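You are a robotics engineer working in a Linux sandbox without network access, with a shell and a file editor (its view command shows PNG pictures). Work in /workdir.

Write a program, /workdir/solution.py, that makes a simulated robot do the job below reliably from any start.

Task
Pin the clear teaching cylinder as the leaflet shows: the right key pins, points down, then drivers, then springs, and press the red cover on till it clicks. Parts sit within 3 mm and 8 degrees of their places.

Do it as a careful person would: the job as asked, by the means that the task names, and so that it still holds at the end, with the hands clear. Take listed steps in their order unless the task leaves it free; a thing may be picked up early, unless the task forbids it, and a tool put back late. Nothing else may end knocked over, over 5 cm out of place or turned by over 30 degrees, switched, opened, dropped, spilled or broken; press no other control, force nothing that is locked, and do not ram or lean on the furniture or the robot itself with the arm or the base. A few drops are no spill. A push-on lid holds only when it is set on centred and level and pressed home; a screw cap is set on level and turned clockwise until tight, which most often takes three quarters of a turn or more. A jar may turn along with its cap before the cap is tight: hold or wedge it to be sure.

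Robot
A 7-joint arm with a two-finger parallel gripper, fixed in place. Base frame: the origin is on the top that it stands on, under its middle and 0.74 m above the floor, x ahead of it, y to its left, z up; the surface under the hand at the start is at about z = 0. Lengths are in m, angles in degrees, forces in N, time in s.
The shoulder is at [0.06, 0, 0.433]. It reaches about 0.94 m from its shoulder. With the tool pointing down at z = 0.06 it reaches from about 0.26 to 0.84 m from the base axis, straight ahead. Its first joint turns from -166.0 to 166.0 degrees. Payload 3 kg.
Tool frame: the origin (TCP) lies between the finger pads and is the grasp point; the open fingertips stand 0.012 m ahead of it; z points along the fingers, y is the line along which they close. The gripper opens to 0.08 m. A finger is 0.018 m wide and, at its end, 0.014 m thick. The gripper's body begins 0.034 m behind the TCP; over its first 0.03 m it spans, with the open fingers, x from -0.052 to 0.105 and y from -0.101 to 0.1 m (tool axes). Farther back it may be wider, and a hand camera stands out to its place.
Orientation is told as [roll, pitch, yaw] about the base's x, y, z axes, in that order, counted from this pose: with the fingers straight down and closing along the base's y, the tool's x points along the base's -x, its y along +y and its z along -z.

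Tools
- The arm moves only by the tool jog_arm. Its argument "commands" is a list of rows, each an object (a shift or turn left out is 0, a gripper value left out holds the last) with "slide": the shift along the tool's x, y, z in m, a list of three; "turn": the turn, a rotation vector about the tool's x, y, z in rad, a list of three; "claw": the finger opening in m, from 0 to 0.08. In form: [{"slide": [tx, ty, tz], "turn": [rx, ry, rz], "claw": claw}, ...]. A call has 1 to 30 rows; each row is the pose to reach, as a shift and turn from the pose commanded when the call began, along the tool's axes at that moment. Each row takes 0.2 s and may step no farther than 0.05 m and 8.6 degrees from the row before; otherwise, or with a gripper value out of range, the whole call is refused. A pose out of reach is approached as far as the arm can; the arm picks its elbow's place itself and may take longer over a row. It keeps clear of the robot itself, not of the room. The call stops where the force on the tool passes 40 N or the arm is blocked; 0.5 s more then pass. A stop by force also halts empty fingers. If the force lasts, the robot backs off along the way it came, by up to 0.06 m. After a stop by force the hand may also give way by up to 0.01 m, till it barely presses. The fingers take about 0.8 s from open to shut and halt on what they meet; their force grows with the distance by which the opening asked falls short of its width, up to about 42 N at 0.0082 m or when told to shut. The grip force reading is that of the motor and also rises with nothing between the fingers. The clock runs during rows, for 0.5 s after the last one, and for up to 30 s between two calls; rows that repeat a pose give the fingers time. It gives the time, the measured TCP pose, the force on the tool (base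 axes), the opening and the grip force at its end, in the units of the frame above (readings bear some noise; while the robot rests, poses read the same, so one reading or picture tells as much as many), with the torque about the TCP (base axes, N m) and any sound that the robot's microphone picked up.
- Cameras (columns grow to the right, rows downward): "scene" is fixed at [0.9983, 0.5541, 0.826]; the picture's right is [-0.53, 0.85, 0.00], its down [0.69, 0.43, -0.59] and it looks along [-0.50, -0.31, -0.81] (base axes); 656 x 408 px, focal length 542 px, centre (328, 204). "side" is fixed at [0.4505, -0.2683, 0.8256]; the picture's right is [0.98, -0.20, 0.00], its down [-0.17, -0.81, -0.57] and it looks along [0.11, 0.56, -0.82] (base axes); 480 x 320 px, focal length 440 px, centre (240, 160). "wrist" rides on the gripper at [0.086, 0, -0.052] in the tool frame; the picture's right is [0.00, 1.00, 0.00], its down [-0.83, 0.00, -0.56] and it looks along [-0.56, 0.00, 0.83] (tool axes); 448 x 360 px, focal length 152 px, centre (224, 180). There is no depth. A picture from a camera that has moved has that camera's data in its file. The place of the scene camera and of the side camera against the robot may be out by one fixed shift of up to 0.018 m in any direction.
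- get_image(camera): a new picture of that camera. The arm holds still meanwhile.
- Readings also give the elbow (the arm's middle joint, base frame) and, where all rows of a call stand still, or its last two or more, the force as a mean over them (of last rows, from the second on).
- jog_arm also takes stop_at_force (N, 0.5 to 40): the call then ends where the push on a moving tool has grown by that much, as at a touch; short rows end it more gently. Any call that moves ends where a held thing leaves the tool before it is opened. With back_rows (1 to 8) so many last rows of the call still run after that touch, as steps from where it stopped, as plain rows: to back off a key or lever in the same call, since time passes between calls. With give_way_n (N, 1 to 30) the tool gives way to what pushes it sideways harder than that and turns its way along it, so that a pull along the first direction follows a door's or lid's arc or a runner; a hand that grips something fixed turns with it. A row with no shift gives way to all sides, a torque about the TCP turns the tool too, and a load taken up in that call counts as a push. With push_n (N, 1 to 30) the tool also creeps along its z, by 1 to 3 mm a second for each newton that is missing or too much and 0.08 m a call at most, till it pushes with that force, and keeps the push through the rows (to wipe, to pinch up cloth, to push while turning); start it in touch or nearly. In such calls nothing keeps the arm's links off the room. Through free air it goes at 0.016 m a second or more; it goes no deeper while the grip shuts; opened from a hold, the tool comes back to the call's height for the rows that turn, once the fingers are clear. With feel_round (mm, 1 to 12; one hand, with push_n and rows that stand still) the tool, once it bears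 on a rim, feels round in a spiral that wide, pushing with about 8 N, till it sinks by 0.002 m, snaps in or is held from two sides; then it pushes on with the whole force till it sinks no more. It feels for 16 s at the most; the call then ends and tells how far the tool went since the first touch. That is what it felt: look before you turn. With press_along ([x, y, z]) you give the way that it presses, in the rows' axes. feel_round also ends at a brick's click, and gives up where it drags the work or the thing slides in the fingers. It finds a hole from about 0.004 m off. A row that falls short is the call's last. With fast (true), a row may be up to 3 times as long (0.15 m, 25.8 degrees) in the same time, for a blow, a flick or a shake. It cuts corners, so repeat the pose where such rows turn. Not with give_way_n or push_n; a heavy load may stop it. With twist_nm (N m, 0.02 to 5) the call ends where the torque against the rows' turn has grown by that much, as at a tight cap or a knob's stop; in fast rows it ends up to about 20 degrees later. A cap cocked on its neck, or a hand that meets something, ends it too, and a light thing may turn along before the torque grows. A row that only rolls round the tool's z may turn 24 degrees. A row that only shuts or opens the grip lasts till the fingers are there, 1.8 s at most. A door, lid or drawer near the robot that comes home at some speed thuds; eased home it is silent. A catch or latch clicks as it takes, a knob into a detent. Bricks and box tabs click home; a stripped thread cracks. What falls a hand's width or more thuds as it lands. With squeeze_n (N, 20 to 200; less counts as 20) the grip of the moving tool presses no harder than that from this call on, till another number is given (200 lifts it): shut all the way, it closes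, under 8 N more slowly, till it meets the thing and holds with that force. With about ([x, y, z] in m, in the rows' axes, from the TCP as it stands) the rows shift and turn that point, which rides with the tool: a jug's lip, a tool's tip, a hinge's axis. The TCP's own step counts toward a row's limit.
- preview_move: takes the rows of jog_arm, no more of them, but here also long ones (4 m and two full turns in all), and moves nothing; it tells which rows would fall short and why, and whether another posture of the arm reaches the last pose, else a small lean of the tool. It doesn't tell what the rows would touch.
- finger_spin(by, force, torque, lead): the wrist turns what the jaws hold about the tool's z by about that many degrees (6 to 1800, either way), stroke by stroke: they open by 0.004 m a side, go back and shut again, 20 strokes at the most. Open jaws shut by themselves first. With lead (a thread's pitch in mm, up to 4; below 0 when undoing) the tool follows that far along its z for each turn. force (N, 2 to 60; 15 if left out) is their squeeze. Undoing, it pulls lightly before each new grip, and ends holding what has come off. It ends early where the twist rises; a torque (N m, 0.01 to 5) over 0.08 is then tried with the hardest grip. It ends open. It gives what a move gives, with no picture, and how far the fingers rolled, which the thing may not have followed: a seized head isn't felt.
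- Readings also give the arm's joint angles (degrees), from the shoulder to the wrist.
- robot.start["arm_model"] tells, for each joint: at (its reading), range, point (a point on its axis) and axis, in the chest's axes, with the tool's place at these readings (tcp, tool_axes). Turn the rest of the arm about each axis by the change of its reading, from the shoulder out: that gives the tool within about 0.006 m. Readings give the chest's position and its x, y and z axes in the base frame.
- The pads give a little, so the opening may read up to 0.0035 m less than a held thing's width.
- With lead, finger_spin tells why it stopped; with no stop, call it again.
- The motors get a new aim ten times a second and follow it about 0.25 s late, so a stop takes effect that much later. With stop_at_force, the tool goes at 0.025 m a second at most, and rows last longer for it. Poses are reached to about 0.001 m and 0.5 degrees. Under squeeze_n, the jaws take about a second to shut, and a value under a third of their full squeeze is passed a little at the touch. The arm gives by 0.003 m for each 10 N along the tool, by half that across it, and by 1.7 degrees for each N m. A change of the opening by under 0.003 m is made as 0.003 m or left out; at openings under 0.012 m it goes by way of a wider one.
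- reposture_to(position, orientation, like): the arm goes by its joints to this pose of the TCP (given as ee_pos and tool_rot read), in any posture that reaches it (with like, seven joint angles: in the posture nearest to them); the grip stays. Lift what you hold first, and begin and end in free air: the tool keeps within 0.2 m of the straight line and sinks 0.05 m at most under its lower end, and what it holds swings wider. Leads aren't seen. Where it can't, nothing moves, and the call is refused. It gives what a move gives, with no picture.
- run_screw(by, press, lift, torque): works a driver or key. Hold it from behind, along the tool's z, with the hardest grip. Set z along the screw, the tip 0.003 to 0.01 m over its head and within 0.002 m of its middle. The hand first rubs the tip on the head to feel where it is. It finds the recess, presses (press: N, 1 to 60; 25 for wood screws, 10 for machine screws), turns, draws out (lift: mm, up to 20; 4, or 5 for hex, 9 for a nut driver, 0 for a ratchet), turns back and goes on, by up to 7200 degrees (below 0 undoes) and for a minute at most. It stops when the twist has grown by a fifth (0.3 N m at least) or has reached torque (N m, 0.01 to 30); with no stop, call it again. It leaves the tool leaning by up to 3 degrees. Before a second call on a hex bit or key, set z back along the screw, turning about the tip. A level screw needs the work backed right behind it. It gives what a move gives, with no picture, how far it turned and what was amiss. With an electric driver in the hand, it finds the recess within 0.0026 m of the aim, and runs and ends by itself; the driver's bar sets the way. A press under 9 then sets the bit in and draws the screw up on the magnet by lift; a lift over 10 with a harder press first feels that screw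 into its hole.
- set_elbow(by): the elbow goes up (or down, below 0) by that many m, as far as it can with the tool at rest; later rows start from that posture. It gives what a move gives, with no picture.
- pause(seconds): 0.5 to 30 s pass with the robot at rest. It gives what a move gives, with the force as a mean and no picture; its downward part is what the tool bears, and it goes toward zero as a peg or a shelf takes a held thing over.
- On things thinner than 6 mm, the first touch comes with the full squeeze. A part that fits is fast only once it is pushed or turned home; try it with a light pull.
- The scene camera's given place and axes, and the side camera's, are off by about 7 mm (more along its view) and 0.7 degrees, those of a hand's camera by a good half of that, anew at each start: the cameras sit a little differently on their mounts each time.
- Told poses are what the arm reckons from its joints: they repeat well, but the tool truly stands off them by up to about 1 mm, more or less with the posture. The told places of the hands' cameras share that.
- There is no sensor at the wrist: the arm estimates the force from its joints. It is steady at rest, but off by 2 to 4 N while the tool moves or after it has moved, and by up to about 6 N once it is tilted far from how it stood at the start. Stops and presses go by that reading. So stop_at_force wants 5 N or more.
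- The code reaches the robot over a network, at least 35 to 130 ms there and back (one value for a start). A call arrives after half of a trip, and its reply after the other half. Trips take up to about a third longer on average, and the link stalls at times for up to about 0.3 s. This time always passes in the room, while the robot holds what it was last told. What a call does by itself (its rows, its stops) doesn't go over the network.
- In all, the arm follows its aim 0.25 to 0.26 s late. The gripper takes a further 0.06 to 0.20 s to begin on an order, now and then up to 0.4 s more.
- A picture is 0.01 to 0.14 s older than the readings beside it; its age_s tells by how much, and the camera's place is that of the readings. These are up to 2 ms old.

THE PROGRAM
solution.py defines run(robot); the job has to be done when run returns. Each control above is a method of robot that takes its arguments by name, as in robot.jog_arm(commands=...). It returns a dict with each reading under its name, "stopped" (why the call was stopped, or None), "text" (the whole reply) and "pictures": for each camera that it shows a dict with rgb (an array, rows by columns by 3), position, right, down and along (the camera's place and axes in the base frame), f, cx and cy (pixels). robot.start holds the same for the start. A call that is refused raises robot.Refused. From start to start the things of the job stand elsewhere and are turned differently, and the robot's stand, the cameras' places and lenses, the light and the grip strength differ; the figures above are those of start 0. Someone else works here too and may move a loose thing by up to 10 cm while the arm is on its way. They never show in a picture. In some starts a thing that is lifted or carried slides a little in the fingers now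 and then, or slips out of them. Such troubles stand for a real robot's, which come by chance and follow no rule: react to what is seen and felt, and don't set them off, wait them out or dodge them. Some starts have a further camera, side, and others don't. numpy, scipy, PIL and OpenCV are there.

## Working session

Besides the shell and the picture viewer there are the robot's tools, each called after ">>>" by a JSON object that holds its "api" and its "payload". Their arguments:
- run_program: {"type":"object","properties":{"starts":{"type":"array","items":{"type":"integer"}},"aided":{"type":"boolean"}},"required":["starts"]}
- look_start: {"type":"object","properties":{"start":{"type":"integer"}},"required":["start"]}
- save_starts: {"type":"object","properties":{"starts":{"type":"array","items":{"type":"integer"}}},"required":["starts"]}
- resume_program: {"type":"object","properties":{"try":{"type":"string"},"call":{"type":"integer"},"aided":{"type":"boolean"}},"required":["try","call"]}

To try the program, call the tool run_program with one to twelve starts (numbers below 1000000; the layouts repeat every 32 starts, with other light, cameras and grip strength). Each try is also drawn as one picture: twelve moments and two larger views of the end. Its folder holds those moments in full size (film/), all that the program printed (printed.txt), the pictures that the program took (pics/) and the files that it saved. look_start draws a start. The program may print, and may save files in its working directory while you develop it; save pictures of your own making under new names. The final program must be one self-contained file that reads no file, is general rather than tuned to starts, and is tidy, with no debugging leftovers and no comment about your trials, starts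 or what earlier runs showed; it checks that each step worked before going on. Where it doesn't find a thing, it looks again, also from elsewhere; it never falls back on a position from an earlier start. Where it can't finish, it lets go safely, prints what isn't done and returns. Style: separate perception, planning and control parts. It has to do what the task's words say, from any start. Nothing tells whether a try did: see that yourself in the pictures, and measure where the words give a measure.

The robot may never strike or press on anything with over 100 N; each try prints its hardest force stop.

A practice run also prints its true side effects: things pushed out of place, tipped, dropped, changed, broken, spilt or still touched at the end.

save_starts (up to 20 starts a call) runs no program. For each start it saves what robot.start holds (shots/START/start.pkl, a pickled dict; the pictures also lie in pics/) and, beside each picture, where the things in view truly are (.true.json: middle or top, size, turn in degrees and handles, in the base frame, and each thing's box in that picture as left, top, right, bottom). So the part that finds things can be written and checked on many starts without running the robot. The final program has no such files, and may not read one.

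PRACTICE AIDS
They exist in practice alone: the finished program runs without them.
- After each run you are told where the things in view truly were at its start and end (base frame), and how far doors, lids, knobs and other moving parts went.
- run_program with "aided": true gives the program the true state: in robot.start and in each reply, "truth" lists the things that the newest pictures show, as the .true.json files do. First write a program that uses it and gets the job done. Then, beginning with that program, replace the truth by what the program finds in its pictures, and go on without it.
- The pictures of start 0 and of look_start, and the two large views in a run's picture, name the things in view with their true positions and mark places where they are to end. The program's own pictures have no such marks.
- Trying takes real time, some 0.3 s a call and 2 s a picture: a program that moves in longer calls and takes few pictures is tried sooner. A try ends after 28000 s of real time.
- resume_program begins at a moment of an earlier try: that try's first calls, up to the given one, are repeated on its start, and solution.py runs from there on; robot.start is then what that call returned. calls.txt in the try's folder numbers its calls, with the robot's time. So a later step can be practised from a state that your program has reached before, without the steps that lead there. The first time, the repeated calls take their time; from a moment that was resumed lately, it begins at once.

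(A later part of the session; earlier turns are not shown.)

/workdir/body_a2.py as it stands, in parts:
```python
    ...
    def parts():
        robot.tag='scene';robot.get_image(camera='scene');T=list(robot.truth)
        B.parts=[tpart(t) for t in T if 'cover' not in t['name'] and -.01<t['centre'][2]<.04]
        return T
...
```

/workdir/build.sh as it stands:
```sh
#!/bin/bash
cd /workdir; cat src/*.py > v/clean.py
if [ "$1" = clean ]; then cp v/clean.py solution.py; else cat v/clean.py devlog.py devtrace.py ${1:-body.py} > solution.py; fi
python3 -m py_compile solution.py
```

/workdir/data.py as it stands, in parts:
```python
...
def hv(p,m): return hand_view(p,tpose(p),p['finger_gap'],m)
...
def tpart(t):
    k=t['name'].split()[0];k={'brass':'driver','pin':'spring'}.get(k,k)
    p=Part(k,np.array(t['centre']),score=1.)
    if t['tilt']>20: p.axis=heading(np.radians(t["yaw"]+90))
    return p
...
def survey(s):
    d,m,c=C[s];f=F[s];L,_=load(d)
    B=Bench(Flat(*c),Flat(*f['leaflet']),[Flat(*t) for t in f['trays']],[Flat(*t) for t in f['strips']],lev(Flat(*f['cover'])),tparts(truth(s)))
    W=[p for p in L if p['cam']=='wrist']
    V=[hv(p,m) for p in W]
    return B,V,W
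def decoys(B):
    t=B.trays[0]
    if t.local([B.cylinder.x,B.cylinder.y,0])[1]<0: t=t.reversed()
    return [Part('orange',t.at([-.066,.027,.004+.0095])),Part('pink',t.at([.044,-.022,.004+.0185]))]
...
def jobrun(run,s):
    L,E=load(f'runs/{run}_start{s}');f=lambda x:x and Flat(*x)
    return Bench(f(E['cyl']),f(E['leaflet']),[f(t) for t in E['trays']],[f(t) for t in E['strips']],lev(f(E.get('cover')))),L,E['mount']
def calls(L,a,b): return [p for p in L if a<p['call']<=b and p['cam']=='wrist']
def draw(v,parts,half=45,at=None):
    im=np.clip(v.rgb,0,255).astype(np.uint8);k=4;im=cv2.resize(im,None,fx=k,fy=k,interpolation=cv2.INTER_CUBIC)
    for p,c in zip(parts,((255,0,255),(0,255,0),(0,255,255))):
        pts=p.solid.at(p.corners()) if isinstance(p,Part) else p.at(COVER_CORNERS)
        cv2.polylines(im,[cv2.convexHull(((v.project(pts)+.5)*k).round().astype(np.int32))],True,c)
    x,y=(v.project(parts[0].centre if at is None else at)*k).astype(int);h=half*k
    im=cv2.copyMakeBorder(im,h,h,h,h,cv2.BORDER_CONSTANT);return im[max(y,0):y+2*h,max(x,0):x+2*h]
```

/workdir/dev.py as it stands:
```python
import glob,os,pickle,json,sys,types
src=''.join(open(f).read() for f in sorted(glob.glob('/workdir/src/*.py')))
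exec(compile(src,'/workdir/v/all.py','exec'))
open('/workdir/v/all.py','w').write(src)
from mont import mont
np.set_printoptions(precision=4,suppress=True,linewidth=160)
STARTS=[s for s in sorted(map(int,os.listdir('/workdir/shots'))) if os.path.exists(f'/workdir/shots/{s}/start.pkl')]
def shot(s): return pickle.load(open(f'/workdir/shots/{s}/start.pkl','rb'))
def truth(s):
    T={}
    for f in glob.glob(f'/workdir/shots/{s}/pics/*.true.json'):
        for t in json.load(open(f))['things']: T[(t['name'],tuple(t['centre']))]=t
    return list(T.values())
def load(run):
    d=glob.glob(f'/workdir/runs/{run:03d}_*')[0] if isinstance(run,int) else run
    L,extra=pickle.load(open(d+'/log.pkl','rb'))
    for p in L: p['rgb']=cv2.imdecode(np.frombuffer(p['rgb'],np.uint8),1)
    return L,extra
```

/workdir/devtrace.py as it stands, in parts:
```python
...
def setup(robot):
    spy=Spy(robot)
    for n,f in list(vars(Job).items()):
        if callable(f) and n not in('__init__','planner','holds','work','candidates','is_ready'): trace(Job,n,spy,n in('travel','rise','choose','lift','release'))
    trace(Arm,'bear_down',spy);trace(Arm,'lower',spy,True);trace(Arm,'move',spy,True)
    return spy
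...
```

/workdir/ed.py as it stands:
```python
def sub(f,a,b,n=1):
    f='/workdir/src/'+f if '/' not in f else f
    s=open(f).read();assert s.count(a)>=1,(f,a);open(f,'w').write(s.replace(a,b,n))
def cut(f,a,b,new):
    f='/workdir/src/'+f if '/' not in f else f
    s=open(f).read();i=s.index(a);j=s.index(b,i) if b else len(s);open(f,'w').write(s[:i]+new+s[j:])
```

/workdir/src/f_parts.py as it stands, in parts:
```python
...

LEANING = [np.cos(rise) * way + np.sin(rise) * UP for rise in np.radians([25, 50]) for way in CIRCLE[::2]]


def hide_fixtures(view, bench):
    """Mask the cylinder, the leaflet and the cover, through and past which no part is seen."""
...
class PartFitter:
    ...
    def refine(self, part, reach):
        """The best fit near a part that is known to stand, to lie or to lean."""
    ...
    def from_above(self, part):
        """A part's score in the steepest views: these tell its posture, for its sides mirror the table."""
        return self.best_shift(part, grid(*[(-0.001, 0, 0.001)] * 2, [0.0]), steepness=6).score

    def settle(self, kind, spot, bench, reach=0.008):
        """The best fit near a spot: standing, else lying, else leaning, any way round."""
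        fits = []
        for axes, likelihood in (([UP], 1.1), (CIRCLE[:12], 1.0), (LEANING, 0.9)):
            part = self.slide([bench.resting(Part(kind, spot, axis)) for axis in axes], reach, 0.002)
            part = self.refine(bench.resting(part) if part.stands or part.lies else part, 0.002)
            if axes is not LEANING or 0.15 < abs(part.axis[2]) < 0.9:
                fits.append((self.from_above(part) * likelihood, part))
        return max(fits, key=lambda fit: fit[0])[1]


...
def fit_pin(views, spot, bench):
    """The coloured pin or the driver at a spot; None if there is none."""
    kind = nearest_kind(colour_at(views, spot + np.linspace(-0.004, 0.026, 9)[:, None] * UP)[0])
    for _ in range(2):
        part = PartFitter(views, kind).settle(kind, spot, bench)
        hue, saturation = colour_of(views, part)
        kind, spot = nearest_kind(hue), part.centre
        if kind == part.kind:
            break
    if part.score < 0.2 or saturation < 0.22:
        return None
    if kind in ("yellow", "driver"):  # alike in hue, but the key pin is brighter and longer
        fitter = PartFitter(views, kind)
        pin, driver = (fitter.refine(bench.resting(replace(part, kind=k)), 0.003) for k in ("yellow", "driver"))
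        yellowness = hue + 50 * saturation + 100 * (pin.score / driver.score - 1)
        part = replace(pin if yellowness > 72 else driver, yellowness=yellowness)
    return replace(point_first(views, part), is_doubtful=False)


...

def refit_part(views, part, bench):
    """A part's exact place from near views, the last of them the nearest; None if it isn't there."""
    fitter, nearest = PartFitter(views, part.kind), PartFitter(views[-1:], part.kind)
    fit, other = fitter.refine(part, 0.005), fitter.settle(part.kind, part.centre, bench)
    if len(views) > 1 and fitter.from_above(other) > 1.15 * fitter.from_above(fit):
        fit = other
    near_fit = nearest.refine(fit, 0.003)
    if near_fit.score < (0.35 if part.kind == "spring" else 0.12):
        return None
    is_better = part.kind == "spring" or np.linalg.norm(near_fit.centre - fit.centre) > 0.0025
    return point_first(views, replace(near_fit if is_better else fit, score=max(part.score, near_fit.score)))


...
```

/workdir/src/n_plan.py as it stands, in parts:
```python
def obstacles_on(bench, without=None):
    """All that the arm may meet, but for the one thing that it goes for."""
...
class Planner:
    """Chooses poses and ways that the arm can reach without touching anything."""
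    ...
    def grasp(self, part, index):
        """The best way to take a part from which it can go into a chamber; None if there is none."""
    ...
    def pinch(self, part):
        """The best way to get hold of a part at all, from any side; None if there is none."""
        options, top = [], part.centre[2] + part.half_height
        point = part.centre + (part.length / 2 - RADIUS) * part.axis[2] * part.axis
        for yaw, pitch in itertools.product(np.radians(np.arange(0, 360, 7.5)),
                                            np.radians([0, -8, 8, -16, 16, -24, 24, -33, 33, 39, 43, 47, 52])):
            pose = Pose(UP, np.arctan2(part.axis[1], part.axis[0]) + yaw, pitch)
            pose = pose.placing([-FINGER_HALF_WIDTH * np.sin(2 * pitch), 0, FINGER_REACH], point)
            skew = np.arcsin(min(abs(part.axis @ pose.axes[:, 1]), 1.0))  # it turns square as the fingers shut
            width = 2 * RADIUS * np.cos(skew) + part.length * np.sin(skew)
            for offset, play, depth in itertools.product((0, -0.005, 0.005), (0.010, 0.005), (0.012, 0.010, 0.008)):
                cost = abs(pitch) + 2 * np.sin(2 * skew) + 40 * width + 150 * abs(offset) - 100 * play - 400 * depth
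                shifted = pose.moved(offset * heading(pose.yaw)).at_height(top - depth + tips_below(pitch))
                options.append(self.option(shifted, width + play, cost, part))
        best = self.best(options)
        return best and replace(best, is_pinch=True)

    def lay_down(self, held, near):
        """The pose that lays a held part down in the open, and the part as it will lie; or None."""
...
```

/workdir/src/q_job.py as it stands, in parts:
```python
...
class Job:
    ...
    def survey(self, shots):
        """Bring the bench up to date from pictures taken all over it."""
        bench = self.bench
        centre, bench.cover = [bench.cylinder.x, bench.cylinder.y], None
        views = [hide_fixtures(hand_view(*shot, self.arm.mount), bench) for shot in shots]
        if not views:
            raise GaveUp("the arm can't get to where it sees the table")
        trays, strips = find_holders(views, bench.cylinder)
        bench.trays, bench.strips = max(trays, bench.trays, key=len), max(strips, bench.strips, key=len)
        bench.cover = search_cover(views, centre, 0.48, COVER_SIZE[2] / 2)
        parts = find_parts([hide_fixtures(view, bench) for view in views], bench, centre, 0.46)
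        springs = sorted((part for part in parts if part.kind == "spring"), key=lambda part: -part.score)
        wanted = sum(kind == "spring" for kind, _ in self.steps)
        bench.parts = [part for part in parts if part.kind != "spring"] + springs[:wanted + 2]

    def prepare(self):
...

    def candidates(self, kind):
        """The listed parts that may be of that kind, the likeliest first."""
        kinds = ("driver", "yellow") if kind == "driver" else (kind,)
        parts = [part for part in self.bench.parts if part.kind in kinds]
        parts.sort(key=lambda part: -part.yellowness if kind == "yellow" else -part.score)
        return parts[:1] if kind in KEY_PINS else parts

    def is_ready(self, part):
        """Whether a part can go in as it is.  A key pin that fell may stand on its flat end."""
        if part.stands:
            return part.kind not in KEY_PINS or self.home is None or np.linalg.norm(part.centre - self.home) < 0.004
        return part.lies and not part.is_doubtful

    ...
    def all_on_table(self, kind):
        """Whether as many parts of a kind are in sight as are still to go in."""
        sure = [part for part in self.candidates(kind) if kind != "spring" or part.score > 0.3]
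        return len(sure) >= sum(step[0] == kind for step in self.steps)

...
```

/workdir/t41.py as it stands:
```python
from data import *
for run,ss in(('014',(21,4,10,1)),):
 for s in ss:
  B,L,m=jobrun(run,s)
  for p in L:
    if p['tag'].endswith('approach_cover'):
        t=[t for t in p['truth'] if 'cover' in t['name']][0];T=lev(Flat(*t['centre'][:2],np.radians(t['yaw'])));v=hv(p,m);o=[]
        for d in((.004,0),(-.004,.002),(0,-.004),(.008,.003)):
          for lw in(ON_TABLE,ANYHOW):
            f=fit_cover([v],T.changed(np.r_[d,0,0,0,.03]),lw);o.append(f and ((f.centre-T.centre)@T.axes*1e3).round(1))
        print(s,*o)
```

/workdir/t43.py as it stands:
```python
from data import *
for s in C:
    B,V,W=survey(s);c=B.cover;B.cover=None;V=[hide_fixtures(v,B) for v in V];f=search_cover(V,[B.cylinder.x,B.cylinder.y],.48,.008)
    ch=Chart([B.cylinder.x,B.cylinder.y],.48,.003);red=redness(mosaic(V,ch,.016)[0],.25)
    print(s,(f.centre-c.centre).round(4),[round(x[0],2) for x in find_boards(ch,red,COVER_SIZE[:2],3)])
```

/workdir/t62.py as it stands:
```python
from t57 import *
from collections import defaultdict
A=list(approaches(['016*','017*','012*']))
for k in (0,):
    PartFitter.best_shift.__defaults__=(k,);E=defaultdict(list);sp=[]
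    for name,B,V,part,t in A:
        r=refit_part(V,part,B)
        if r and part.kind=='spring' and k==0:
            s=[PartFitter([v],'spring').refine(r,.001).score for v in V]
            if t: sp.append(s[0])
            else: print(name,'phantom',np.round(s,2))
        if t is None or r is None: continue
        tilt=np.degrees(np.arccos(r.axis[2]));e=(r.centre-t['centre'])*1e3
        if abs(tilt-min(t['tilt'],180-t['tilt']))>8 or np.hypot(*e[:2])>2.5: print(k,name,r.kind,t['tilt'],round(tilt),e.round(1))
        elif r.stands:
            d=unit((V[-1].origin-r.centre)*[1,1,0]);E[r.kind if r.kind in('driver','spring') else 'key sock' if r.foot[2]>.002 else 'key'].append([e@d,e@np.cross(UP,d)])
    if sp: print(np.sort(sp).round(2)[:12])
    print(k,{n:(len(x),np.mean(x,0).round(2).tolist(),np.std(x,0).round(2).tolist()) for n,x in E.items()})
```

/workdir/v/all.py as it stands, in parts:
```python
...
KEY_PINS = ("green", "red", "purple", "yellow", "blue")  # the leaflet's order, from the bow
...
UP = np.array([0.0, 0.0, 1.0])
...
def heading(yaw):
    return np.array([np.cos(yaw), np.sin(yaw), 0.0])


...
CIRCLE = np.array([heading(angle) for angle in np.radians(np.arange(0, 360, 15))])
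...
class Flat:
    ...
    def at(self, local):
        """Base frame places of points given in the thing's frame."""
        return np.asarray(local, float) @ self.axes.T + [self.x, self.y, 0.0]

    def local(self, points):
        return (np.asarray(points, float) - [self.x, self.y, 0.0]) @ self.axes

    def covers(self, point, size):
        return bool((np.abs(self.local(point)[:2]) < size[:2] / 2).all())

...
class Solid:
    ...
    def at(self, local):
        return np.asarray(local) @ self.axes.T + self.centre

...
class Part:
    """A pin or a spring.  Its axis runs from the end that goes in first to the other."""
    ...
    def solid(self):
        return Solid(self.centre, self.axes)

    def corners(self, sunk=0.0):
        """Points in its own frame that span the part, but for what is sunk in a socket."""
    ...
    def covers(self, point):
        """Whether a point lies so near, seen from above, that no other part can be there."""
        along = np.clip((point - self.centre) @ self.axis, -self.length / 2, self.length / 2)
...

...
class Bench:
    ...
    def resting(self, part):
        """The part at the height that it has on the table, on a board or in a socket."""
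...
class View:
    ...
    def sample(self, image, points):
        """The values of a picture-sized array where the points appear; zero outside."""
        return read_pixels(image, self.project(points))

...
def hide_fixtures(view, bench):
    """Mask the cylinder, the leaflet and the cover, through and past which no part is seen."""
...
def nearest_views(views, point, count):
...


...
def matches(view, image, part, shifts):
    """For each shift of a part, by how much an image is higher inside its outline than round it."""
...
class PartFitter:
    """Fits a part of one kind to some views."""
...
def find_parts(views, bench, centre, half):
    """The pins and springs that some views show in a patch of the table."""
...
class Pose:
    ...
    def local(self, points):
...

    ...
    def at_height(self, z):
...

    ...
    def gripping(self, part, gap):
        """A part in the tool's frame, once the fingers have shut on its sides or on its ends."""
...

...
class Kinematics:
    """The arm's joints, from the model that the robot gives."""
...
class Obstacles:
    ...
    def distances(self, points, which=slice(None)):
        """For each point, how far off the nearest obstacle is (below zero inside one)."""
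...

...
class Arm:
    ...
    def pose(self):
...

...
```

```bash
cd /workdir && cat > e1.py <<'EOF'
from ed import *
sub('f_parts.py','0.15 < abs(part.axis[2]) < 0.9','0.25 < abs(part.axis[2]) < 0.82')
sub('n_plan.py','(0, -0.005, 0.005), (0.010, 0.005), (0.012','(0, -0.005, 0.005), (0.016, 0.010, 0.005), (0.012')
EOF
python3 e1.py; cat > t47.py <<'EOF'
from data import *
import time
B,L,m=jobrun('016',1);K=Kinematics(shot(1))
T=[p for p in L if p['truth']][-12:];P={}
for p in T:
    for t in p['truth']:
        if t['centre'][2]<.04 and 'cover' not in t['name']: P[t['name'],round(t['centre'][0],2),round(t['centre'][1],2)]=t
for t in P.values():
    if t['tilt']>15: print(t)
B.parts=[tpart(t) for t in P.values()];part=[p for p in B.parts if not p.stands and p.kind=='green'][0];print(part,B.cylinder.local(part.centre),part.axis@B.cylinder.axes)
t0=time.time();r=Planner(K,B,part).pinch(part);print(r,time.time()-t0)
if r:
    t0=time.time();B.parts.remove(part);print(Planner(K,B).lay_down(r.pose.gripping(part,r.gap-.008),r.pose.at_height(.18)),time.time()-t0)
rng=np.random.default_rng(0);from collections import Counter;N=Counter();bad=[];tt=[]
for s in (1,10,13,16,21,38):
    B,V,W=survey(s);K=Kinematics(shot(s));base=[p for p in B.parts if rng.random()<.6]+decoys(B);B.parts=base;O=obstacles_on(B)
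    for k in range(25):
        p=B.resting(Part('driver',B.cylinder.at([rng.uniform(-.2,.2),rng.uniform(-.17,.1),0]),heading(rng.uniform(0,6.3))))
        if O.distances(p.solid.at(p.corners())+.0005*UP).min()<0: continue
        B.parts=base+[p];Pl=Planner(K,B,p);t0=time.time();r='direct' if Pl.grasp(p,2) else 'pinch' if Pl.pinch(p) else 'none';N[r]+=1;tt.append(time.time()-t0)
        if r=='none': bad.append((s,(B.cylinder.local(p.centre)*1e3).round().tolist(),round(np.degrees(np.arctan2(*(p.axis@B.cylinder.axes)[1::-1])))))
print(N,bad,max(tt))
EOF
time python3 t47.py
```

```text
{'name': 'green key pin', 'centre': [0.601, -0.277, 0.007], 'size': [0.014, 0.014, 0.028], 'yaw': 90.0, 'tilt': 90, 'foot_top_z': [-0.002, 0.016]}
{'name': 'yellow key pin', 'centre': [0.571, -0.326, 0.017], 'size': [0.014, 0.014, 0.025], 'yaw': 2.0, 'tilt': 45, 'foot_top_z': [0.002, 0.031]}
Part(kind='green', centre=array([ 0.601, -0.277,  0.007]), axis=array([-1.,  0.,  0.]), score=1.0, yellowness=0.0, is_doubtful=False) [ 0.0359 -0.0622  0.007 ] [-1.      0.0002  0.    ]
Option(pose=Pose(p=array([ 0.601 , -0.2808,  0.0206]), yaw=np.float64(1.5707963267948966), pitch=np.float64(-0.4188790204786391), roll=0.0), gap=np.float64(0.044), cost=np.float64(-1.6299756717284062), part=Part(kind='green', centre=array([ 0.601, -0.277,  0.007]), axis=array([-1.,  0.,  0.]), score=1.0, yellowness=0.0, is_doubtful=False), is_pinch=True) 3.4769182205200195
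(Pose(p=array([ 0.2636, -0.2734,  0.0215]), yaw=np.float64(2.356194490192345), pitch=np.float64(0.0), roll=0.0), Part(kind='green', centre=array([ 0.2651, -0.2748,  0.007 ]), axis=array([-0.7071, -0.7071,  0.    ]), score=1.0, yellowness=0.0, is_doubtful=False)) 5.283201694488525
Counter({'pinch': 58, 'direct': 44, 'none': 2}) [(13, [-125.0, 12.0, 7.0], -20), (21, [69.0, 35.0, 17.0], -5)] 24.99092411994934
real	4m6.214s
user	4m5.272s
sys	0m0.179s
```

```bash
cd /workdir && python3 t62.py; python3 t41.py; python3 t43.py
```

```text
0 016_0#104 red 39 50 [-0.4 -0.6  2.7]
0 016_0#464 yellow 180 0 [ 3.6  4.7 -7.5]
0 016_0#471 yellow 180 0 [ 4.   3.4 -7.5]
0 017_5#289 spring 0 90 [ 4.2  4.9 -5. ]
0 017_5#327 spring 0 90 [ 4.5  2.7 -5. ]
0 017_9#79 yellow 0 0 [ 0.6  2.8 -0.5]
[0.17 0.21 0.21 0.21 0.23 0.25 0.25 0.25 0.26 0.26 0.26 0.28]
0 {'key sock': (29, [-1.23, 0.02], [0.6, 0.46]), 'key': (16, [-0.43, 0.05], [0.62, 0.41]), 'driver': (45, [-0.18, -0.07], [0.47, 0.35]), 'spring': (37, [-0.12, 0.02], [0.72, 0.45])}
21 [ 0.2 -0.9 -0.5] [ 0.3 -0.8 -0.4] [ 0.2 -0.9 -0.5] [ 0.3 -0.8 -0.4] [ 0.2 -0.9 -0.5] [ 0.3 -0.8 -0.4] [ 0.2 -0.9 -0.5] [ 0.3 -0.8 -0.4]
21 [ 0.  -0.7 -0.4] [ 0.  -0.6 -0.3] [ 0.  -0.7 -0.4] [-0.  -0.6 -0.3] [ 0.  -0.7 -0.4] [-0.  -0.6 -0.3] [ 0.  -0.7 -0.4] [ 0.  -0.6 -0.3]
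21 [ 0.2 -0.1 -0.4] [ 0.2 -0.1 -0.4] [ 0.2 -0.1 -0.4] [ 0.2 -0.1 -0.4] [ 0.2 -0.1 -0.4] [ 0.2 -0.1 -0.4] [ 0.2 -0.1 -0.4] [ 0.2 -0.1 -0.4]
21 [ 0.4 -0.4  0. ] [ 0.4 -0.3  0.1] [ 0.4 -0.3  0. ] [ 0.4 -0.3  0.1] [ 0.4 -0.4  0. ] [ 0.4 -0.3  0.1] [ 0.4 -0.4  0. ] [ 0.4 -0.3  0.1]
4 [-0.9 -0.1 -0.1] [-0.8 -0.1 -0.1] [-0.9 -0.1 -0.1] [-0.9 -0.1 -0.1] [-0.9 -0.1 -0.2] [-0.9 -0.1 -0.1] [-0.9 -0.1 -0.1] [-0.8 -0.1 -0. ]
4 [-0.1  0.   0.2] [-0.1  0.   0.3] [-0.1  0.   0.2] [-0.1  0.   0.2] [-0.1  0.   0.2] [-0.1  0.   0.3] [-0.1  0.   0.2] [-0.1  0.   0.3]
10 [ 0.5 -0.8  0.4] [ 0.5 -0.9  0.4] [ 0.5 -0.8  0.3] [ 0.5 -0.9  0.4] [ 0.5 -0.8  0.3] [ 0.5 -0.9  0.4] [ 0.5 -0.8  0.4] [ 0.5 -0.9  0.4]
10 [ 0.5 -0.8  0.2] [ 0.5 -0.8  0.2] [ 0.5 -0.8  0.2] [ 0.5 -0.8  0.2] [ 0.5 -0.8  0.2] [ 0.5 -0.8  0.2] [ 0.5 -0.8  0.2] [ 0.5 -0.8  0.2]
1 [-0.3 -7.3 -0.7] [-1.1 -6.5 -1.4] [-0.3 -7.3 -0.8] [-1.1 -6.2 -1.7] [-0.2 -7.4 -0.7] [-1.1 -6.7 -1.3] [-0.2 -7.3 -0.7] [-0.8 -6.5 -1.4]
1 [0.2 0.4 0.2] [0.4 0.5 0.3] [0.2 0.4 0.2] [0.4 0.5 0.2] [0.2 0.4 0.2] [0.4 0.5 0.3] [0.2 0.4 0.2] [0.4 0.5 0.3]
1 [-0.0014  0.0004 -0.    ] [0.52, 0.13, 0.1]
10 [ 0.0006 -0.0012  0.    ] [0.73, 0.11, 0.1]
13 [-0.0005 -0.0031  0.    ] [0.48, 0.11, 0.09]
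14 [-0.008  -0.0043  0.    ] [0.56, 0.13, 0.08]
15 [0.0008 0.0033 0.    ] [0.54, 0.13, 0.11]
16 [ 0.0014 -0.0008 -0.    ] [0.63, 0.15, 0.1]
17 [-0.0011 -0.0009 -0.    ] [0.74, 0.11, 0.11]
20 [0.     0.0011 0.    ] [0.74, 0.16, 0.08]
21 [-0.0003  0.0022  0.    ] [0.56, 0.09, 0.08]
38 [-0.0069 -0.0003  0.    ] [0.52, 0.12, 0.09]
4 [0.0016 0.0016 0.    ] [0.47, 0.11, 0.11]
8 [-0.0012 -0.0083 -0.    ] [0.49, 0.1, 0.08]
```

```bash
cd /workdir && cat > e1.py <<'EOF'
from ed import *
sub('f_parts.py','''    fit, other = fitter.refine(part, 0.005), fitter.settle(part.kind, part.centre, bench)
    if len(views) > 1 and fitter.from_above(other) > 1.15 * fitter.from_above(fit):
        fit = other
''','''    fit = fitter.refine(part, 0.005)
    if len(views) > 1 and part.kind != "spring":  # a spring is too faint from above to tell its posture
        other = fitter.settle(part.kind, part.centre, bench)
        fit = other if fitter.from_above(other) > 1.15 * fitter.from_above(fit) else fit
''')
sub('q_job.py','''        parts.sort(key=lambda part: -part.yellowness if kind == "yellow" else -part.score)
''','''        parts.sort(key=lambda part: -part.yellowness if kind == "yellow" else -part.score)
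''')
EOF
python3 e1.py; python3 t62.py; python3 t27.py 13 17 21; cat runs/016_start1/out.txt | head -60
```

```text
0 016_0#104 red 39 50 [-0.4 -0.6  2.7]
0 016_0#464 yellow 180 0 [ 3.6  4.7 -7.5]
0 016_0#471 yellow 180 0 [ 4.   3.4 -7.5]
0 017_9#79 yellow 0 0 [ 0.6  2.8 -0.5]
[0.21 0.21 0.21 0.21 0.23 0.23 0.25 0.25 0.25 0.26 0.26 0.26]
0 {'key sock': (29, [-1.23, 0.02], [0.6, 0.46]), 'key': (16, [-0.43, 0.05], [0.62, 0.41]), 'driver': (45, [-0.18, -0.07], [0.47, 0.35]), 'spring': (39, [-0.11, 0.02], [0.71, 0.44])}
13 max 2.2 minsc 0.28 d54 d56 d57 y90 d52 d58 [0.62, 0.66, 0.67, 0.68, 0.7] ['lie 0.2mm 0deg'] FP sp0.27 sp0.26 sp0.26 sp_0.24 sp0.24 sp_0.20 6
17 max 2.6 minsc 0.27 d57 d56 d51 y90 d50 d53 [0.48, 0.59, 0.64, 0.64, 0.71] [] FP sp_0.37 sp_0.35 sp_0.30 sp_0.29 sp_0.25 sp0.22 8
21 max 3.3 minsc 0.30 d52 d55 d60 y83 d58 d57 [0.45, 0.52, 0.55, 0.56, 0.59] ['BAD pink/pink 11 3.3'] FP sp_0.45 sp0.26 sp0.25 sp0.24 sp_0.22 sp0.22 8
  circle_cylinder #1-12 F(564.5 -232.1 0.0) [] -> [4]
 find_cylinder #0-12 -> [4]
 tour #12-30 -> [8]
 survey #30-30 [12] -> None F(565.1 -214.8 0.0) S(847.0 -270.2 8.0|0.0 0.0 158.4) 1 2 TRUE
prepare #0-30 -> None
 approach #30-38 opt[green(615.9 -323.5 18.0 0.47) P(615.9 -323.5 30.0|90 0 0) g28] green(615.9 -323.5 18.0 0.47) -> opt[green(616.4 -322.7 18.0 0.55) P(616.4 -322.7 30.0|90 0 0) g28] err [-0.3 -0.4 -0. ] green 
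 pick #38-41 opt[green(616.4 -322.7 18.0 0.55) P(616.4 -322.7 30.0|90 0 0) g28] -> green_-101(0.1 0.4 12.5 0.55)
DROPPED ('green', 0) P(573.4 -272.0 179.6|90 -0 -0)
 insert #41-44 green_-101(0.1 0.4 12.5 0.55) 0 -> False
 let_go #44-46 -> None
 tour #46-62 -> [8]
 survey #62-62 [8] -> None F(565.1 -214.8 0.0) S(846.9 -271.1 8.0|0.0 0.0 158.3) 1 2 green_0(601.1 -276.3 7.0 0.64) driver_58(570.5 -326.4 17.0 0.45) TRUE ('green ke', [0.601, -0.277, 0.007], 90.0, 90) ('yellow k', [0.571, -0.326, 0.017], 2.0, 45)
 all_on_table #62-62 green -> True
 choose #62-62 green 0 -> None
 free_up #62-62 green -> None
 tour #62-79 -> [8]
 survey #79-79 [8] -> None F(565.1 -214.8 0.0) S(844.0 -268.9 8.0|0.0 0.0 158.4) 1 2 green_0(601.3 -277.1 7.0 0.63) driver_75(571.0 -327.0 17.0 0.52) TRUE ('green ke', [0.601, -0.277, 0.007], 90.0, 90) ('yellow k', [0.571, -0.326, 0.017], 2.0, 45)
 choose #79-79 green 0 -> None
 free_up #79-79 green -> None
 tour #79-96 -> [8]
 survey #96-96 [8] -> None F(565.1 -214.8 0.0) S(846.9 -270.3 8.0|0.0 0.0 158.6) 1 2 green_0(601.2 -276.5 7.0 0.61) driver_119(573.5 -326.5 17.0 0.42) TRUE ('green ke', [0.601, -0.277, 0.007], 90.0, 90) ('yellow k', [0.571, -0.326, 0.017], 2.0, 45)
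 choose #96-96 green 0 -> None
 free_up #96-96 green -> None
 tour #96-112 -> [8]
 survey #112-112 [8] -> None F(565.1 -214.8 0.0) S(845.9 -269.3 8.0|0.0 0.0 158.4) 1 2 green_0(601.4 -276.5 7.0 0.63) driver_99(572.7 -326.7 17.0 0.51) TRUE ('green ke', [0.601, -0.277, 0.007], 90.0, 90) ('yellow k', [0.571, -0.326, 0.017], 2.0, 45)
 choose #112-112 green 0 -> None
 free_up #112-112 green -> None
 tour #112-128 -> [8]
 survey #128-128 [8] -> None F(565.1 -214.8 0.0) S(847.0 -271.0 8.0|0.0 0.0 158.3) 1 2 green_0(600.8 -276.3 7.0 0.64) driver_102(573.2 -327.1 17.0 0.44) spring_100(509.8 -390.4 7.0 0.42) TRUE ('green ke', [0.601, -0.277, 0.007], 90.0, 90) ('yellow k', [0.571, -0.326, 0.017], 2.0, 45)
 choose #128-128 green 0 -> None
 free_up #128-128 green -> None
 tour #128-145 -> [8]
 survey #145-145 [8] -> None F(565.1 -214.8 0.0) S(841.9 -268.2 8.0|0.0 0.0 158.4) 1 2 green_0(601.3 -276.8 7.0 0.63) driver_75(571.3 -326.9 17.0 0.52) TRUE ('green ke', [0.601, -0.277, 0.007], 90.0, 90) ('yellow k', [0.571, -0.326, 0.017], 2.0, 45)
 choose #145-145 green 0 -> None
 free_up #145-145 green -> None
 tour #145-162 -> [8]
 survey #162-162 [8] -> None F(565.1 -214.8 0.0) S(847.1 -270.8 8.0|0.0 0.0 158.2) 1 2 green_0(601.4 -276.7 7.0 0.62) driver_122(573.3 -326.6 17.0 0.44) TRUE ('green ke', [0.601, -0.277, 0.007], 90.0, 90) ('yellow k', [0.571, -0.326, 0.017], 2.0, 45)
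 choose #162-162 green 0 -> None
 free_up #162-162 green -> None
 tour #162-178 -> [8]
 survey #178-178 [8] -> None F(565.1 -214.8 0.0) S(846.1 -269.6 8.0|0.0 0.0 158.3) 1 2 green_2(601.4 -276.5 7.0 0.63) driver_99(572.7 -327.0 17.0 0.51) TRUE ('green ke', [0.601, -0.277, 0.007], 90.0, 90) ('yellow k', [0.571, -0.326, 0.017], 2.0, 45)
 choose #178-178 green 0 -> None
 free_up #178-178 green -> None
 tour #178-194 -> [8]
 survey #194-194 [8] -> None F(565.1 -214.8 0.0) S(846.9 -271.2 8.0|0.0 0.0 158.2) 1 2 driver_57(570.1 -326.7 17.0 0.46) green_2(600.7 -276.4 7.0 0.64) spring_79(1033.0 119.5 7.0 0.44) spring_98(509.8 -390.8 7.0 0.42) TRUE ('green ke', [0.601, -0.277, 0.007], 90.0, 90) ('yellow k', [0.571, -0.326, 0.017], 2.0, 45)
 choose #194-194 green 0 -> None
 free_up #194-194 green -> None
 tour #194-211 -> [8]
 survey #211-211 [8] -> None F(565.1 -214.8 0.0) S(844.7 -269.3 8.0|0.0 0.0 158.3) 1 2 green_2(601.3 -276.7 7.0 0.63) driver_74(571.0 -326.7 17.0 0.53) TRUE ('green ke', [0.601, -0.277, 0.007], 90.0, 90) ('yellow k', [0.571, -0.326, 0.017], 2.0, 45)
 choose #211-211 green 0 -> None
 free_up #211-211 green -> None
 tour #211-228 -> [8]
 survey #228-228 [8] -> None F(565.1 -214.8 0.0) S(846.6 -270.4 8.0|0.0 0.0 156.9) 1 2 green_0(601.6 -276.7 7.0 0.62) driver_120(573.6 -326.6 17.0 0.43) TRUE ('green ke', [0.601, -0.277, 0.007], 90.0, 90) ('yellow k', [0.571, -0.326, 0.017], 2.0, 45)
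 choose #228-228 green 0 -> None
 free_up #228-228 green -> None
 tour #228-244 -> [8]
 survey #244-244 [8] -> None F(565.1 -214.8 0.0) S(846.4 -269.2 8.0|0.0 0.0 158.2) 1 2 green_2(601.4 -276.5 7.0 0.63) driver_98(572.3 -326.9 17.0 0.50) TRUE ('green ke', [0.601, -0.277, 0.007], 90.0, 90) ('yellow k', [0.571, -0.326, 0.017], 2.0, 45)
 let_go #244-245 -> None
stand_clear #244-246 -> None
```

```bash
cd /workdir && cat > t64.py <<'EOF'
from data import *
ims=[]
for s in (1,14,16,17,21,4,8,10):
    B,V,W=survey(s);T=B.parts+decoys(B);V=[hide_fixtures(v,B) for v in V]
    for p in find_parts(V,B,[B.cylinder.x,B.cylinder.y],.46):
        if p.kind=='spring' and p.score>.31 and min(np.linalg.norm(q.centre-p.centre) for q in T)>.012:
            N=nearest_views(V,p.centre,6);F=PartFitter(N,'spring')
            sc=[matches(v,v.wire,p,np.zeros((1,3)))[0] for v in N]
            print(s,(B.cylinder.local(p.centre)*1e3).round(),round(p.score,2),np.round(sc,2))
            ims.append(cv2.resize(draw(N[0],[p],half=25),(200,200)))
    for p in B.parts:
        if p.kind=='spring' and not p.stands or p is [q for q in B.parts if q.kind=='spring'][0]:
            N=nearest_views(V,p.centre,6);print('   real',s,p.stands,np.round([matches(v,v.wire,p,np.zeros((1,3)))[0] for v in N],2))
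while len(ims)%6: ims.append(ims[0]*0)
cv2.imwrite('v/ph.png',np.concatenate([np.concatenate(ims[i:i+6],1) for i in range(0,len(ims),6)])[...,::-1])
EOF
python3 t64.py
```

```text
1 [ 441. -460.    7.] 0.34 [0.42 0.25]
1 [ 156. -211.   15.] 0.36 [0.25 0.23 0.58 0.28 0.48 0.52]
1 [ 431. -451.   14.] 0.35 [0.45 0.23]
1 [466. 312.  12.] 0.31 [0.29 0.25 0.43]
   real 1 True [0.66 0.54 0.6  0.57 0.49 0.62]
14 [490.  56.   7.] 0.41 [0.31 0.24 0.49 0.49 0.63 0.41]
   real 14 True [0.65 0.67 0.65 0.6  0.63 0.69]
   real 14 False [0.79 0.76 0.81 0.79 0.69 0.65]
16 [ 145. -150.   16.] 0.32 [0.44 0.18 0.28 0.41 0.38 0.32]
16 [-213.   27.   16.] 0.34 [0.46 0.32 0.23 0.36]
16 [144. -25.  16.] 0.32 [0.32 0.43 0.28 0.31 0.27 0.33]
16 [659.   3.  17.] 0.32 [0.36 0.26]
16 [494.  61.   7.] 0.38 [0.42 0.25 0.19 0.48 0.47 0.63]
   real 16 True [0.55 0.53 0.56 0.59 0.42 0.45]
   real 16 False [0.63 0.6  0.61]
17 [ 149. -146.   14.] 0.37 [0.33 0.26 0.46 0.3  0.39 0.48]
17 [-177.   56.   14.] 0.35 [0.17 0.24 0.27 0.51 0.53 0.55]
   real 17 True [0.62 0.6  0.69 0.61 0.58 0.5 ]
21 [494.  57.   7.] 0.45 [0.32 0.48 0.6 ]
   real 21 True [0.44 0.58 0.57 0.62 0.44 0.65]
4 [ 149. -148.   16.] 0.33 [0.46 0.19 0.28 0.4  0.3  0.41]
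4 [149.  18.  16.] 0.34 [0.41 0.44 0.27 0.26 0.32 0.28]
4 [496.  64.   7.] 0.38 [0.41 0.25 0.23 0.49 0.47 0.55]
   real 4 True [0.62 0.57 0.57 0.54 0.63 0.67]
8 [147. -24.  15.] 0.34 [0.19 0.16 0.26 0.59 0.43 0.55]
   real 8 True [0.68 0.59 0.76 0.69 0.66 0.7 ]
10 [494.  58.   7.] 0.35 [0.34 0.15 0.4  0.42 0.57 0.35]
10 [131.  75.  17.] 0.32 [0.23 0.1  0.29 0.52 0.66 0.55]
   real 10 True [0.57 0.65 0.61 0.64 0.61 0.69]
   real 10 False [0.68 0.71 0.8  0.44 0.7  0.69]
```

View /workdir/v/ph.png

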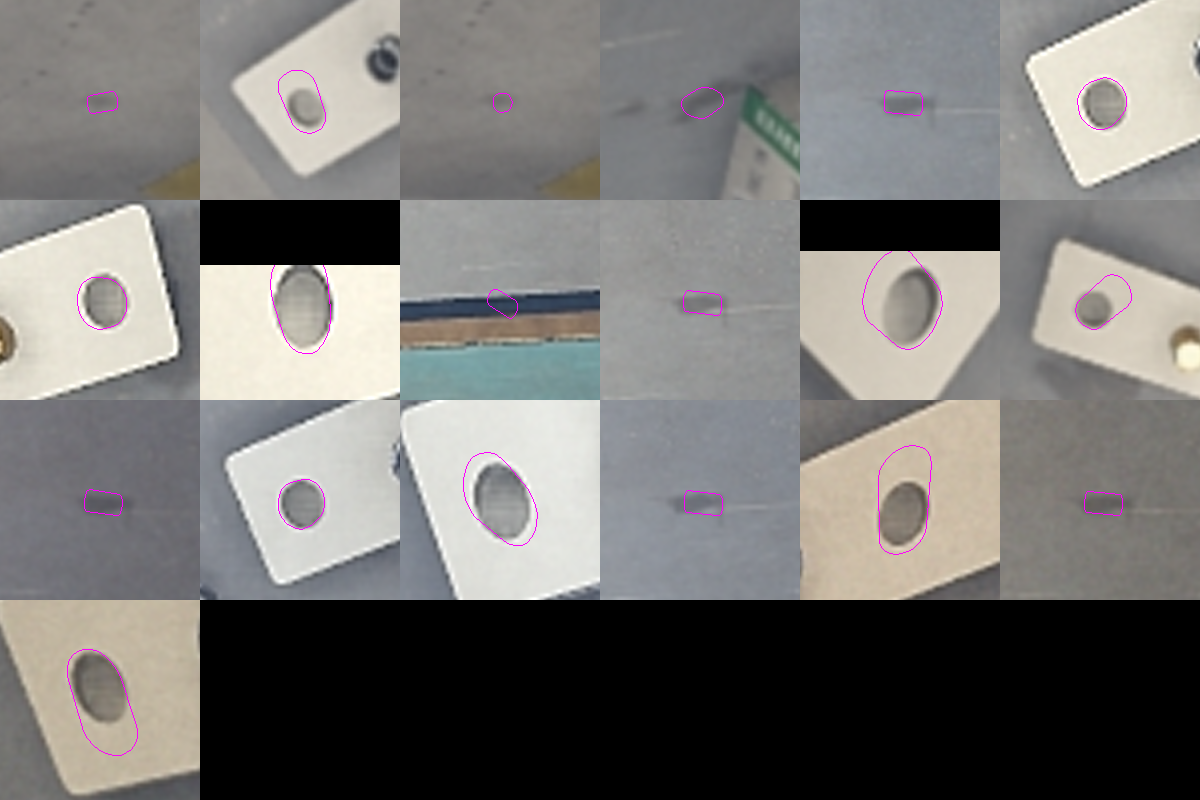

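```bash
cd /workdir && cat > t65.py <<'EOF'
from data import *
import re
def surveys(pats):
    for d in sorted(sum([glob.glob('runs/'+p) for p in pats],[])):
        run,s=d[5:].split('_start');B,L,m=jobrun(run,s);n=0
        for l in open(d+'/out.txt'):
            g=re.match(r' *tour #(\d+)-(\d+)',l)
            if g:
                W=calls(L,0 if int(g[1])<20 else int(g[1]),int(g[2]));T={}
                for p in W:
                    for t in p['truth'] or []: T[t['name'],tuple(np.round(t['centre'],2))]=t
                n+=1
                if T and (n<3 or n%4==0): yield f'{run}_{s}#{g[1]}',B,[hide_fixtures(hv(p,m),B) for p in W],list(T.values())
def feats(N,p):
    sc=np.array([matches(v,v.wire,p,np.zeros((1,3)))[0] for v in N])
    pts=p.solid.at(np.concatenate([r*CIRCLE[::2]+z*UP for r in(.002,.004) for z in(-.004,0,.004,.008)]))
    inner=np.array([np.mean(v.sample(v.wire,pts)) for v in N])
    tone=[np.log(v.sample(v.grey,pts)+10) for v in N];sd=np.array([t.std() for t in tone])
    return p.score,np.quantile(sc,.25),np.quantile(inner,.25),inner[:3].mean(),np.quantile(sd,.25)
if __name__=='__main__':
  R=[]
  def items():
    yield from surveys(['017*','016_start0','012*','015*'])
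    for s in (15,16,21,14):
        B,V,W=survey(s);yield str(s),B,[hide_fixtures(v,B) for v in V],truth(s)
  for name,B,V,T in items():
    a,b=[],[]
    for p in find_parts(V,B,[B.cylinder.x,B.cylinder.y],.46):
        if p.kind=='spring':
            real=any(np.linalg.norm(np.array(t['centre'])-p.centre)<.012 and 'spring' in t['name'] for t in T)
            (a if real else b).append(feats(nearest_views(V,p.centre,6),p))
    print(name,len(a),sum('spring' in t['name'] and t['centre'][2]<.05 for t in T),np.min(a,0).round(2) if a else '',len(b),np.max(b,0).round(2) if b else '',flush=True)
EOF
timeout 570 python3 t65.py
```

```text
Traceback (most recent call last):
  File "/workdir/t65.py", line 31, in <module>
    (a if real else b).append(feats(nearest_views(V,p.centre,6),p))
                              ~~~~~^^^^^^^^^^^^^^^^^^^^^^^^^^^^^^^
  File "/workdir/t65.py", line 19, in feats
    return p.score,np.quantile(sc,.25),np.quantile(inner,.25),inner[:3].mean(),np.quantile(sd,.25)
                   ~~~~~~~~~~~^^^^^^^^
IndexError: index -1 is out of bounds for axis 0 with size 0
```

```bash
cd /workdir && sed -i "s/if p.kind=='spring':/if p.kind=='spring' and nearest_views(V,p.centre,6):/" t65.py && timeout 570 python3 t65.py
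```

```text
012_1#12 5 6 [0.56 0.43 0.74 0.7  0.08] 6 [0.32 0.35 0.93 0.95 0.26]
012_1#189 5 6 [0.55 0.53 0.89 0.91 0.08] 10 [0.36 0.4  0.65 0.64 0.2 ]
012_1#239 5 6 [0.56 0.53 0.71 0.83 0.1 ] 7 [0.39 0.39 0.86 0.88 0.21]
012_1#305 5 6 [0.55 0.48 0.72 0.8  0.1 ] 6 [0.39 0.37 0.89 0.89 0.19]
012_1#371 5 6 [0.58 0.54 0.81 0.86 0.11] 7 [0.38 0.35 0.88 0.9  0.18]
012_10#11 5 6 [0.63 0.5  0.75 0.74 0.1 ] 3 [0.33 0.32 0.95 0.94 0.2 ]
012_10#277 1 2 [0.74 0.73 0.9  0.95 0.11] 7 [0.31 0.47 0.86 0.89 0.32]
015_1#12 5 6 [0.58 0.54 0.78 0.8  0.1 ] 6 [0.43 0.36 0.86 0.88 0.29]
015_1#142 5 5 [0.55 0.36 0.8  0.9  0.07] 6 [0.29 0.43 0.69 0.67 0.23]
015_13#11 5 6 [0.66 0.62 0.81 0.8  0.1 ] 5 [0.3  0.33 0.97 0.98 0.23]
015_13#103 5 5 [0.62 0.6  0.76 0.75 0.1 ] 12 [0.34 0.46 0.84 0.87 0.25]
015_13#191 4 5 [0.67 0.62 0.88 0.92 0.12] 6 [0.35 0.55 0.97 0.98 0.28]
015_17#12 5 6 [0.5  0.5  0.73 0.8  0.11] 2 [0.26 0.24 0.51 0.48 0.22]
015_17#161 5 5 [0.47 0.45 0.83 0.8  0.09] 9 [0.43 0.44 0.88 0.9  0.2 ]
015_17#205 5 5 [0.48 0.43 0.85 0.94 0.1 ] 9 [0.33 0.38 0.92 0.9  0.24]
016_0#12 5 6 [0.54 0.47 0.91 0.88 0.15] 8 [0.41 0.36 0.99 0.97 0.26]
016_0#42 5 6 [0.47 0.36 0.9  0.88 0.13] 6 [0.41 0.39 0.67 0.7  0.25]
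016_0#130 5 6 [0.53 0.49 0.91 0.94 0.13] 13 [0.45 0.49 0.91 0.91 0.37]
016_0#259 5 6 [0.52 0.45 0.9  0.93 0.13] 10 [0.44 0.49 0.93 0.95 0.36]
016_0#387 5 6 [0.52 0.4  0.84 0.89 0.15] 10 [0.45 0.46 0.94 0.96 0.41]
016_0#570 5 6 [0.52 0.42 0.94 0.96 0.15] 9 [0.46 0.47 0.85 0.87 0.38]
016_0#792 5 6 [0.5  0.42 0.89 0.92 0.15] 10 [0.45 0.43 0.93 0.95 0.38]
016_0#994 0 3  17 [0.45 0.5  0.89 0.9  0.36]
017_2#12 5 6 [0.47 0.34 0.56 0.72 0.12] 1 [0.21 0.27 0.86 0.87 0.15]
017_2#252 3 4 [0.49 0.47 0.57 0.62 0.09] 4 [0.29 0.41 0.77 0.81 0.25]
017_20#11 5 6 [0.48 0.47 0.54 0.65 0.07] 2 [0.23 0.22 0.45 0.46 0.2 ]
017_3#11 5 6 [0.62 0.57 0.91 0.85 0.12] 6 [0.43 0.41 0.96 0.96 0.27]
017_3#122 5 6 [0.53 0.44 0.86 0.91 0.08] 7 [0.32 0.43 0.93 0.95 0.3 ]
017_5#11 5 6 [0.53 0.44 0.65 0.73 0.1 ] 5 [0.43 0.36 0.87 0.9  0.23]
017_5#191 5 6 [0.46 0.39 0.63 0.71 0.07] 7 [0.31 0.3  0.71 0.73 0.22]
017_7#12 5 6 [0.55 0.49 0.68 0.73 0.09] 4 [0.41 0.37 0.88 0.88 0.18]
017_9#12 5 6 [0.61 0.56 0.87 0.79 0.11] 5 [0.23 0.3  0.95 0.92 0.23]
15 5 6 [0.37 0.32 0.4  0.55 0.11] 3 [0.23 0.35 0.76 0.84 0.17]
16 5 6 [0.54 0.49 0.96 0.89 0.15] 10 [0.38 0.33 0.98 0.96 0.32]
21 5 6 [0.45 0.42 0.76 0.8  0.09] 8 [0.45 0.4  0.96 0.92 0.28]
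14 5 6 [0.61 0.6  0.94 0.94 0.12] 7 [0.41 0.41 0.97 0.98 0.3 ]
```

```bash
cd /workdir && cat > e1.py <<'EOF'
from ed import *
sub('f_parts.py','''        part = replace(pin if yellowness > 72 else driver, yellowness=yellowness)
''','''        part = replace(pin if yellowness > YELLOW else driver, yellowness=yellowness)
''')
sub('f_parts.py','''for way in CIRCLE[::2]]
''','''for way in CIRCLE[::2]]
YELLOW = 72         # a brass part with more yellowness is taken for the yellow key pin
SURE_SPRING = 0.47  # empty sockets and stains score less than that as springs
''')
sub('f_parts.py','''def refit_part(''','''def name_brass(parts, bench, has_yellow):
    """Make the labels agree with the count: five drivers and, while it is out, one yellow key pin."""
    def likeness(part):
        return part.yellowness - 100 * any(old.kind == "driver" and old.covers(part.centre) for old in bench.parts)

    brass = sorted((part for part in parts if part.kind in ("yellow", "driver")), key=likeness, reverse=True)
    for part in brass:
        is_yellow = has_yellow and part is brass[0] and (len(brass) > 5 or likeness(part) > YELLOW)
        part.kind = "yellow" if is_yellow else "driver"
        if part.stands:
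            part.centre = bench.resting(part).centre


def refit_part(''')
sub('q_job.py','''        springs = sorted(''','''        kinds = [kind for kind, _ in self.steps]
        name_brass(parts, bench, "yellow" in kinds)
        springs = sorted(''')
sub('q_job.py','''        wanted = sum(kind == "spring" for kind, _ in self.steps)
        bench.parts = [part for part in parts if part.kind != "spring"] + springs[:wanted + 2]
''','''        bench.parts = [part for part in parts if part.kind != "spring"] + springs[:kinds.count("spring") + 2]
''')
cut('q_job.py','''        kinds = ("driver", "yellow") if kind''','''    def is_ready''','''        parts = sorted((part for part in self.bench.parts if part.kind == kind), key=lambda part: -part.score)
        return parts[:1] if kind in KEY_PINS else parts

''')
sub('q_job.py','kind != "spring" or part.score > 0.3]','kind != "spring" or part.score > SURE_SPRING]')
EOF
python3 e1.py; grep -n "def choose" -A8 src/q_job.py; ./build.sh body_d.py
```

```text
130:    def choose(self, kind, index):
131-        """The grasp of a part of that kind, and the part as it is listed; None if there is none."""
132-        parts = self.candidates(kind)
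133-        grasps = ((self.planner(part).grasp(part, index), part) for part in parts if self.is_ready(part))
134-        pinches = ((self.planner(part).pinch(part), part) for part in parts)
135-        return next((choice for choice in itertools.chain(grasps, pinches) if choice[0]), None)
136-
137-    def approach(self, option, listed):
138-        """Look at a part from above and from near its grasp.  The grasp made exact, or None."""
```

```bash
cd /workdir && cat > e1.py <<'EOF'
from ed import *
cut('q_job.py','''    def candidates(''','''    def is_ready''','''    def wanted(self, kind):
        """How many parts of a kind are still to go in."""
        return sum(step[0] == kind for step in self.steps)

    def candidates(self, kind):
        """The listed parts of a kind, the likeliest first, and no more than are wanted."""
        parts = sorted((part for part in self.bench.parts if part.kind == kind), key=lambda part: -part.score)
        return parts[:self.wanted(kind)]

''')
sub('q_job.py','''        kinds = [kind for kind, _ in self.steps]
        name_brass(parts, bench, "yellow" in kinds)''','''        name_brass(parts, bench, self.wanted("yellow") > 0)''')
sub('q_job.py','kinds.count("spring") + 2','self.wanted("spring") + 2')
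sub('q_job.py','return len(sure) >= sum(step[0] == kind for step in self.steps)','return len(sure) == self.wanted(kind)')
sub('/workdir/devtrace.py',"'candidates',","'candidates','wanted',")
EOF
python3 e1.py; ./build.sh body_d.py
```

```text
(no output)
```

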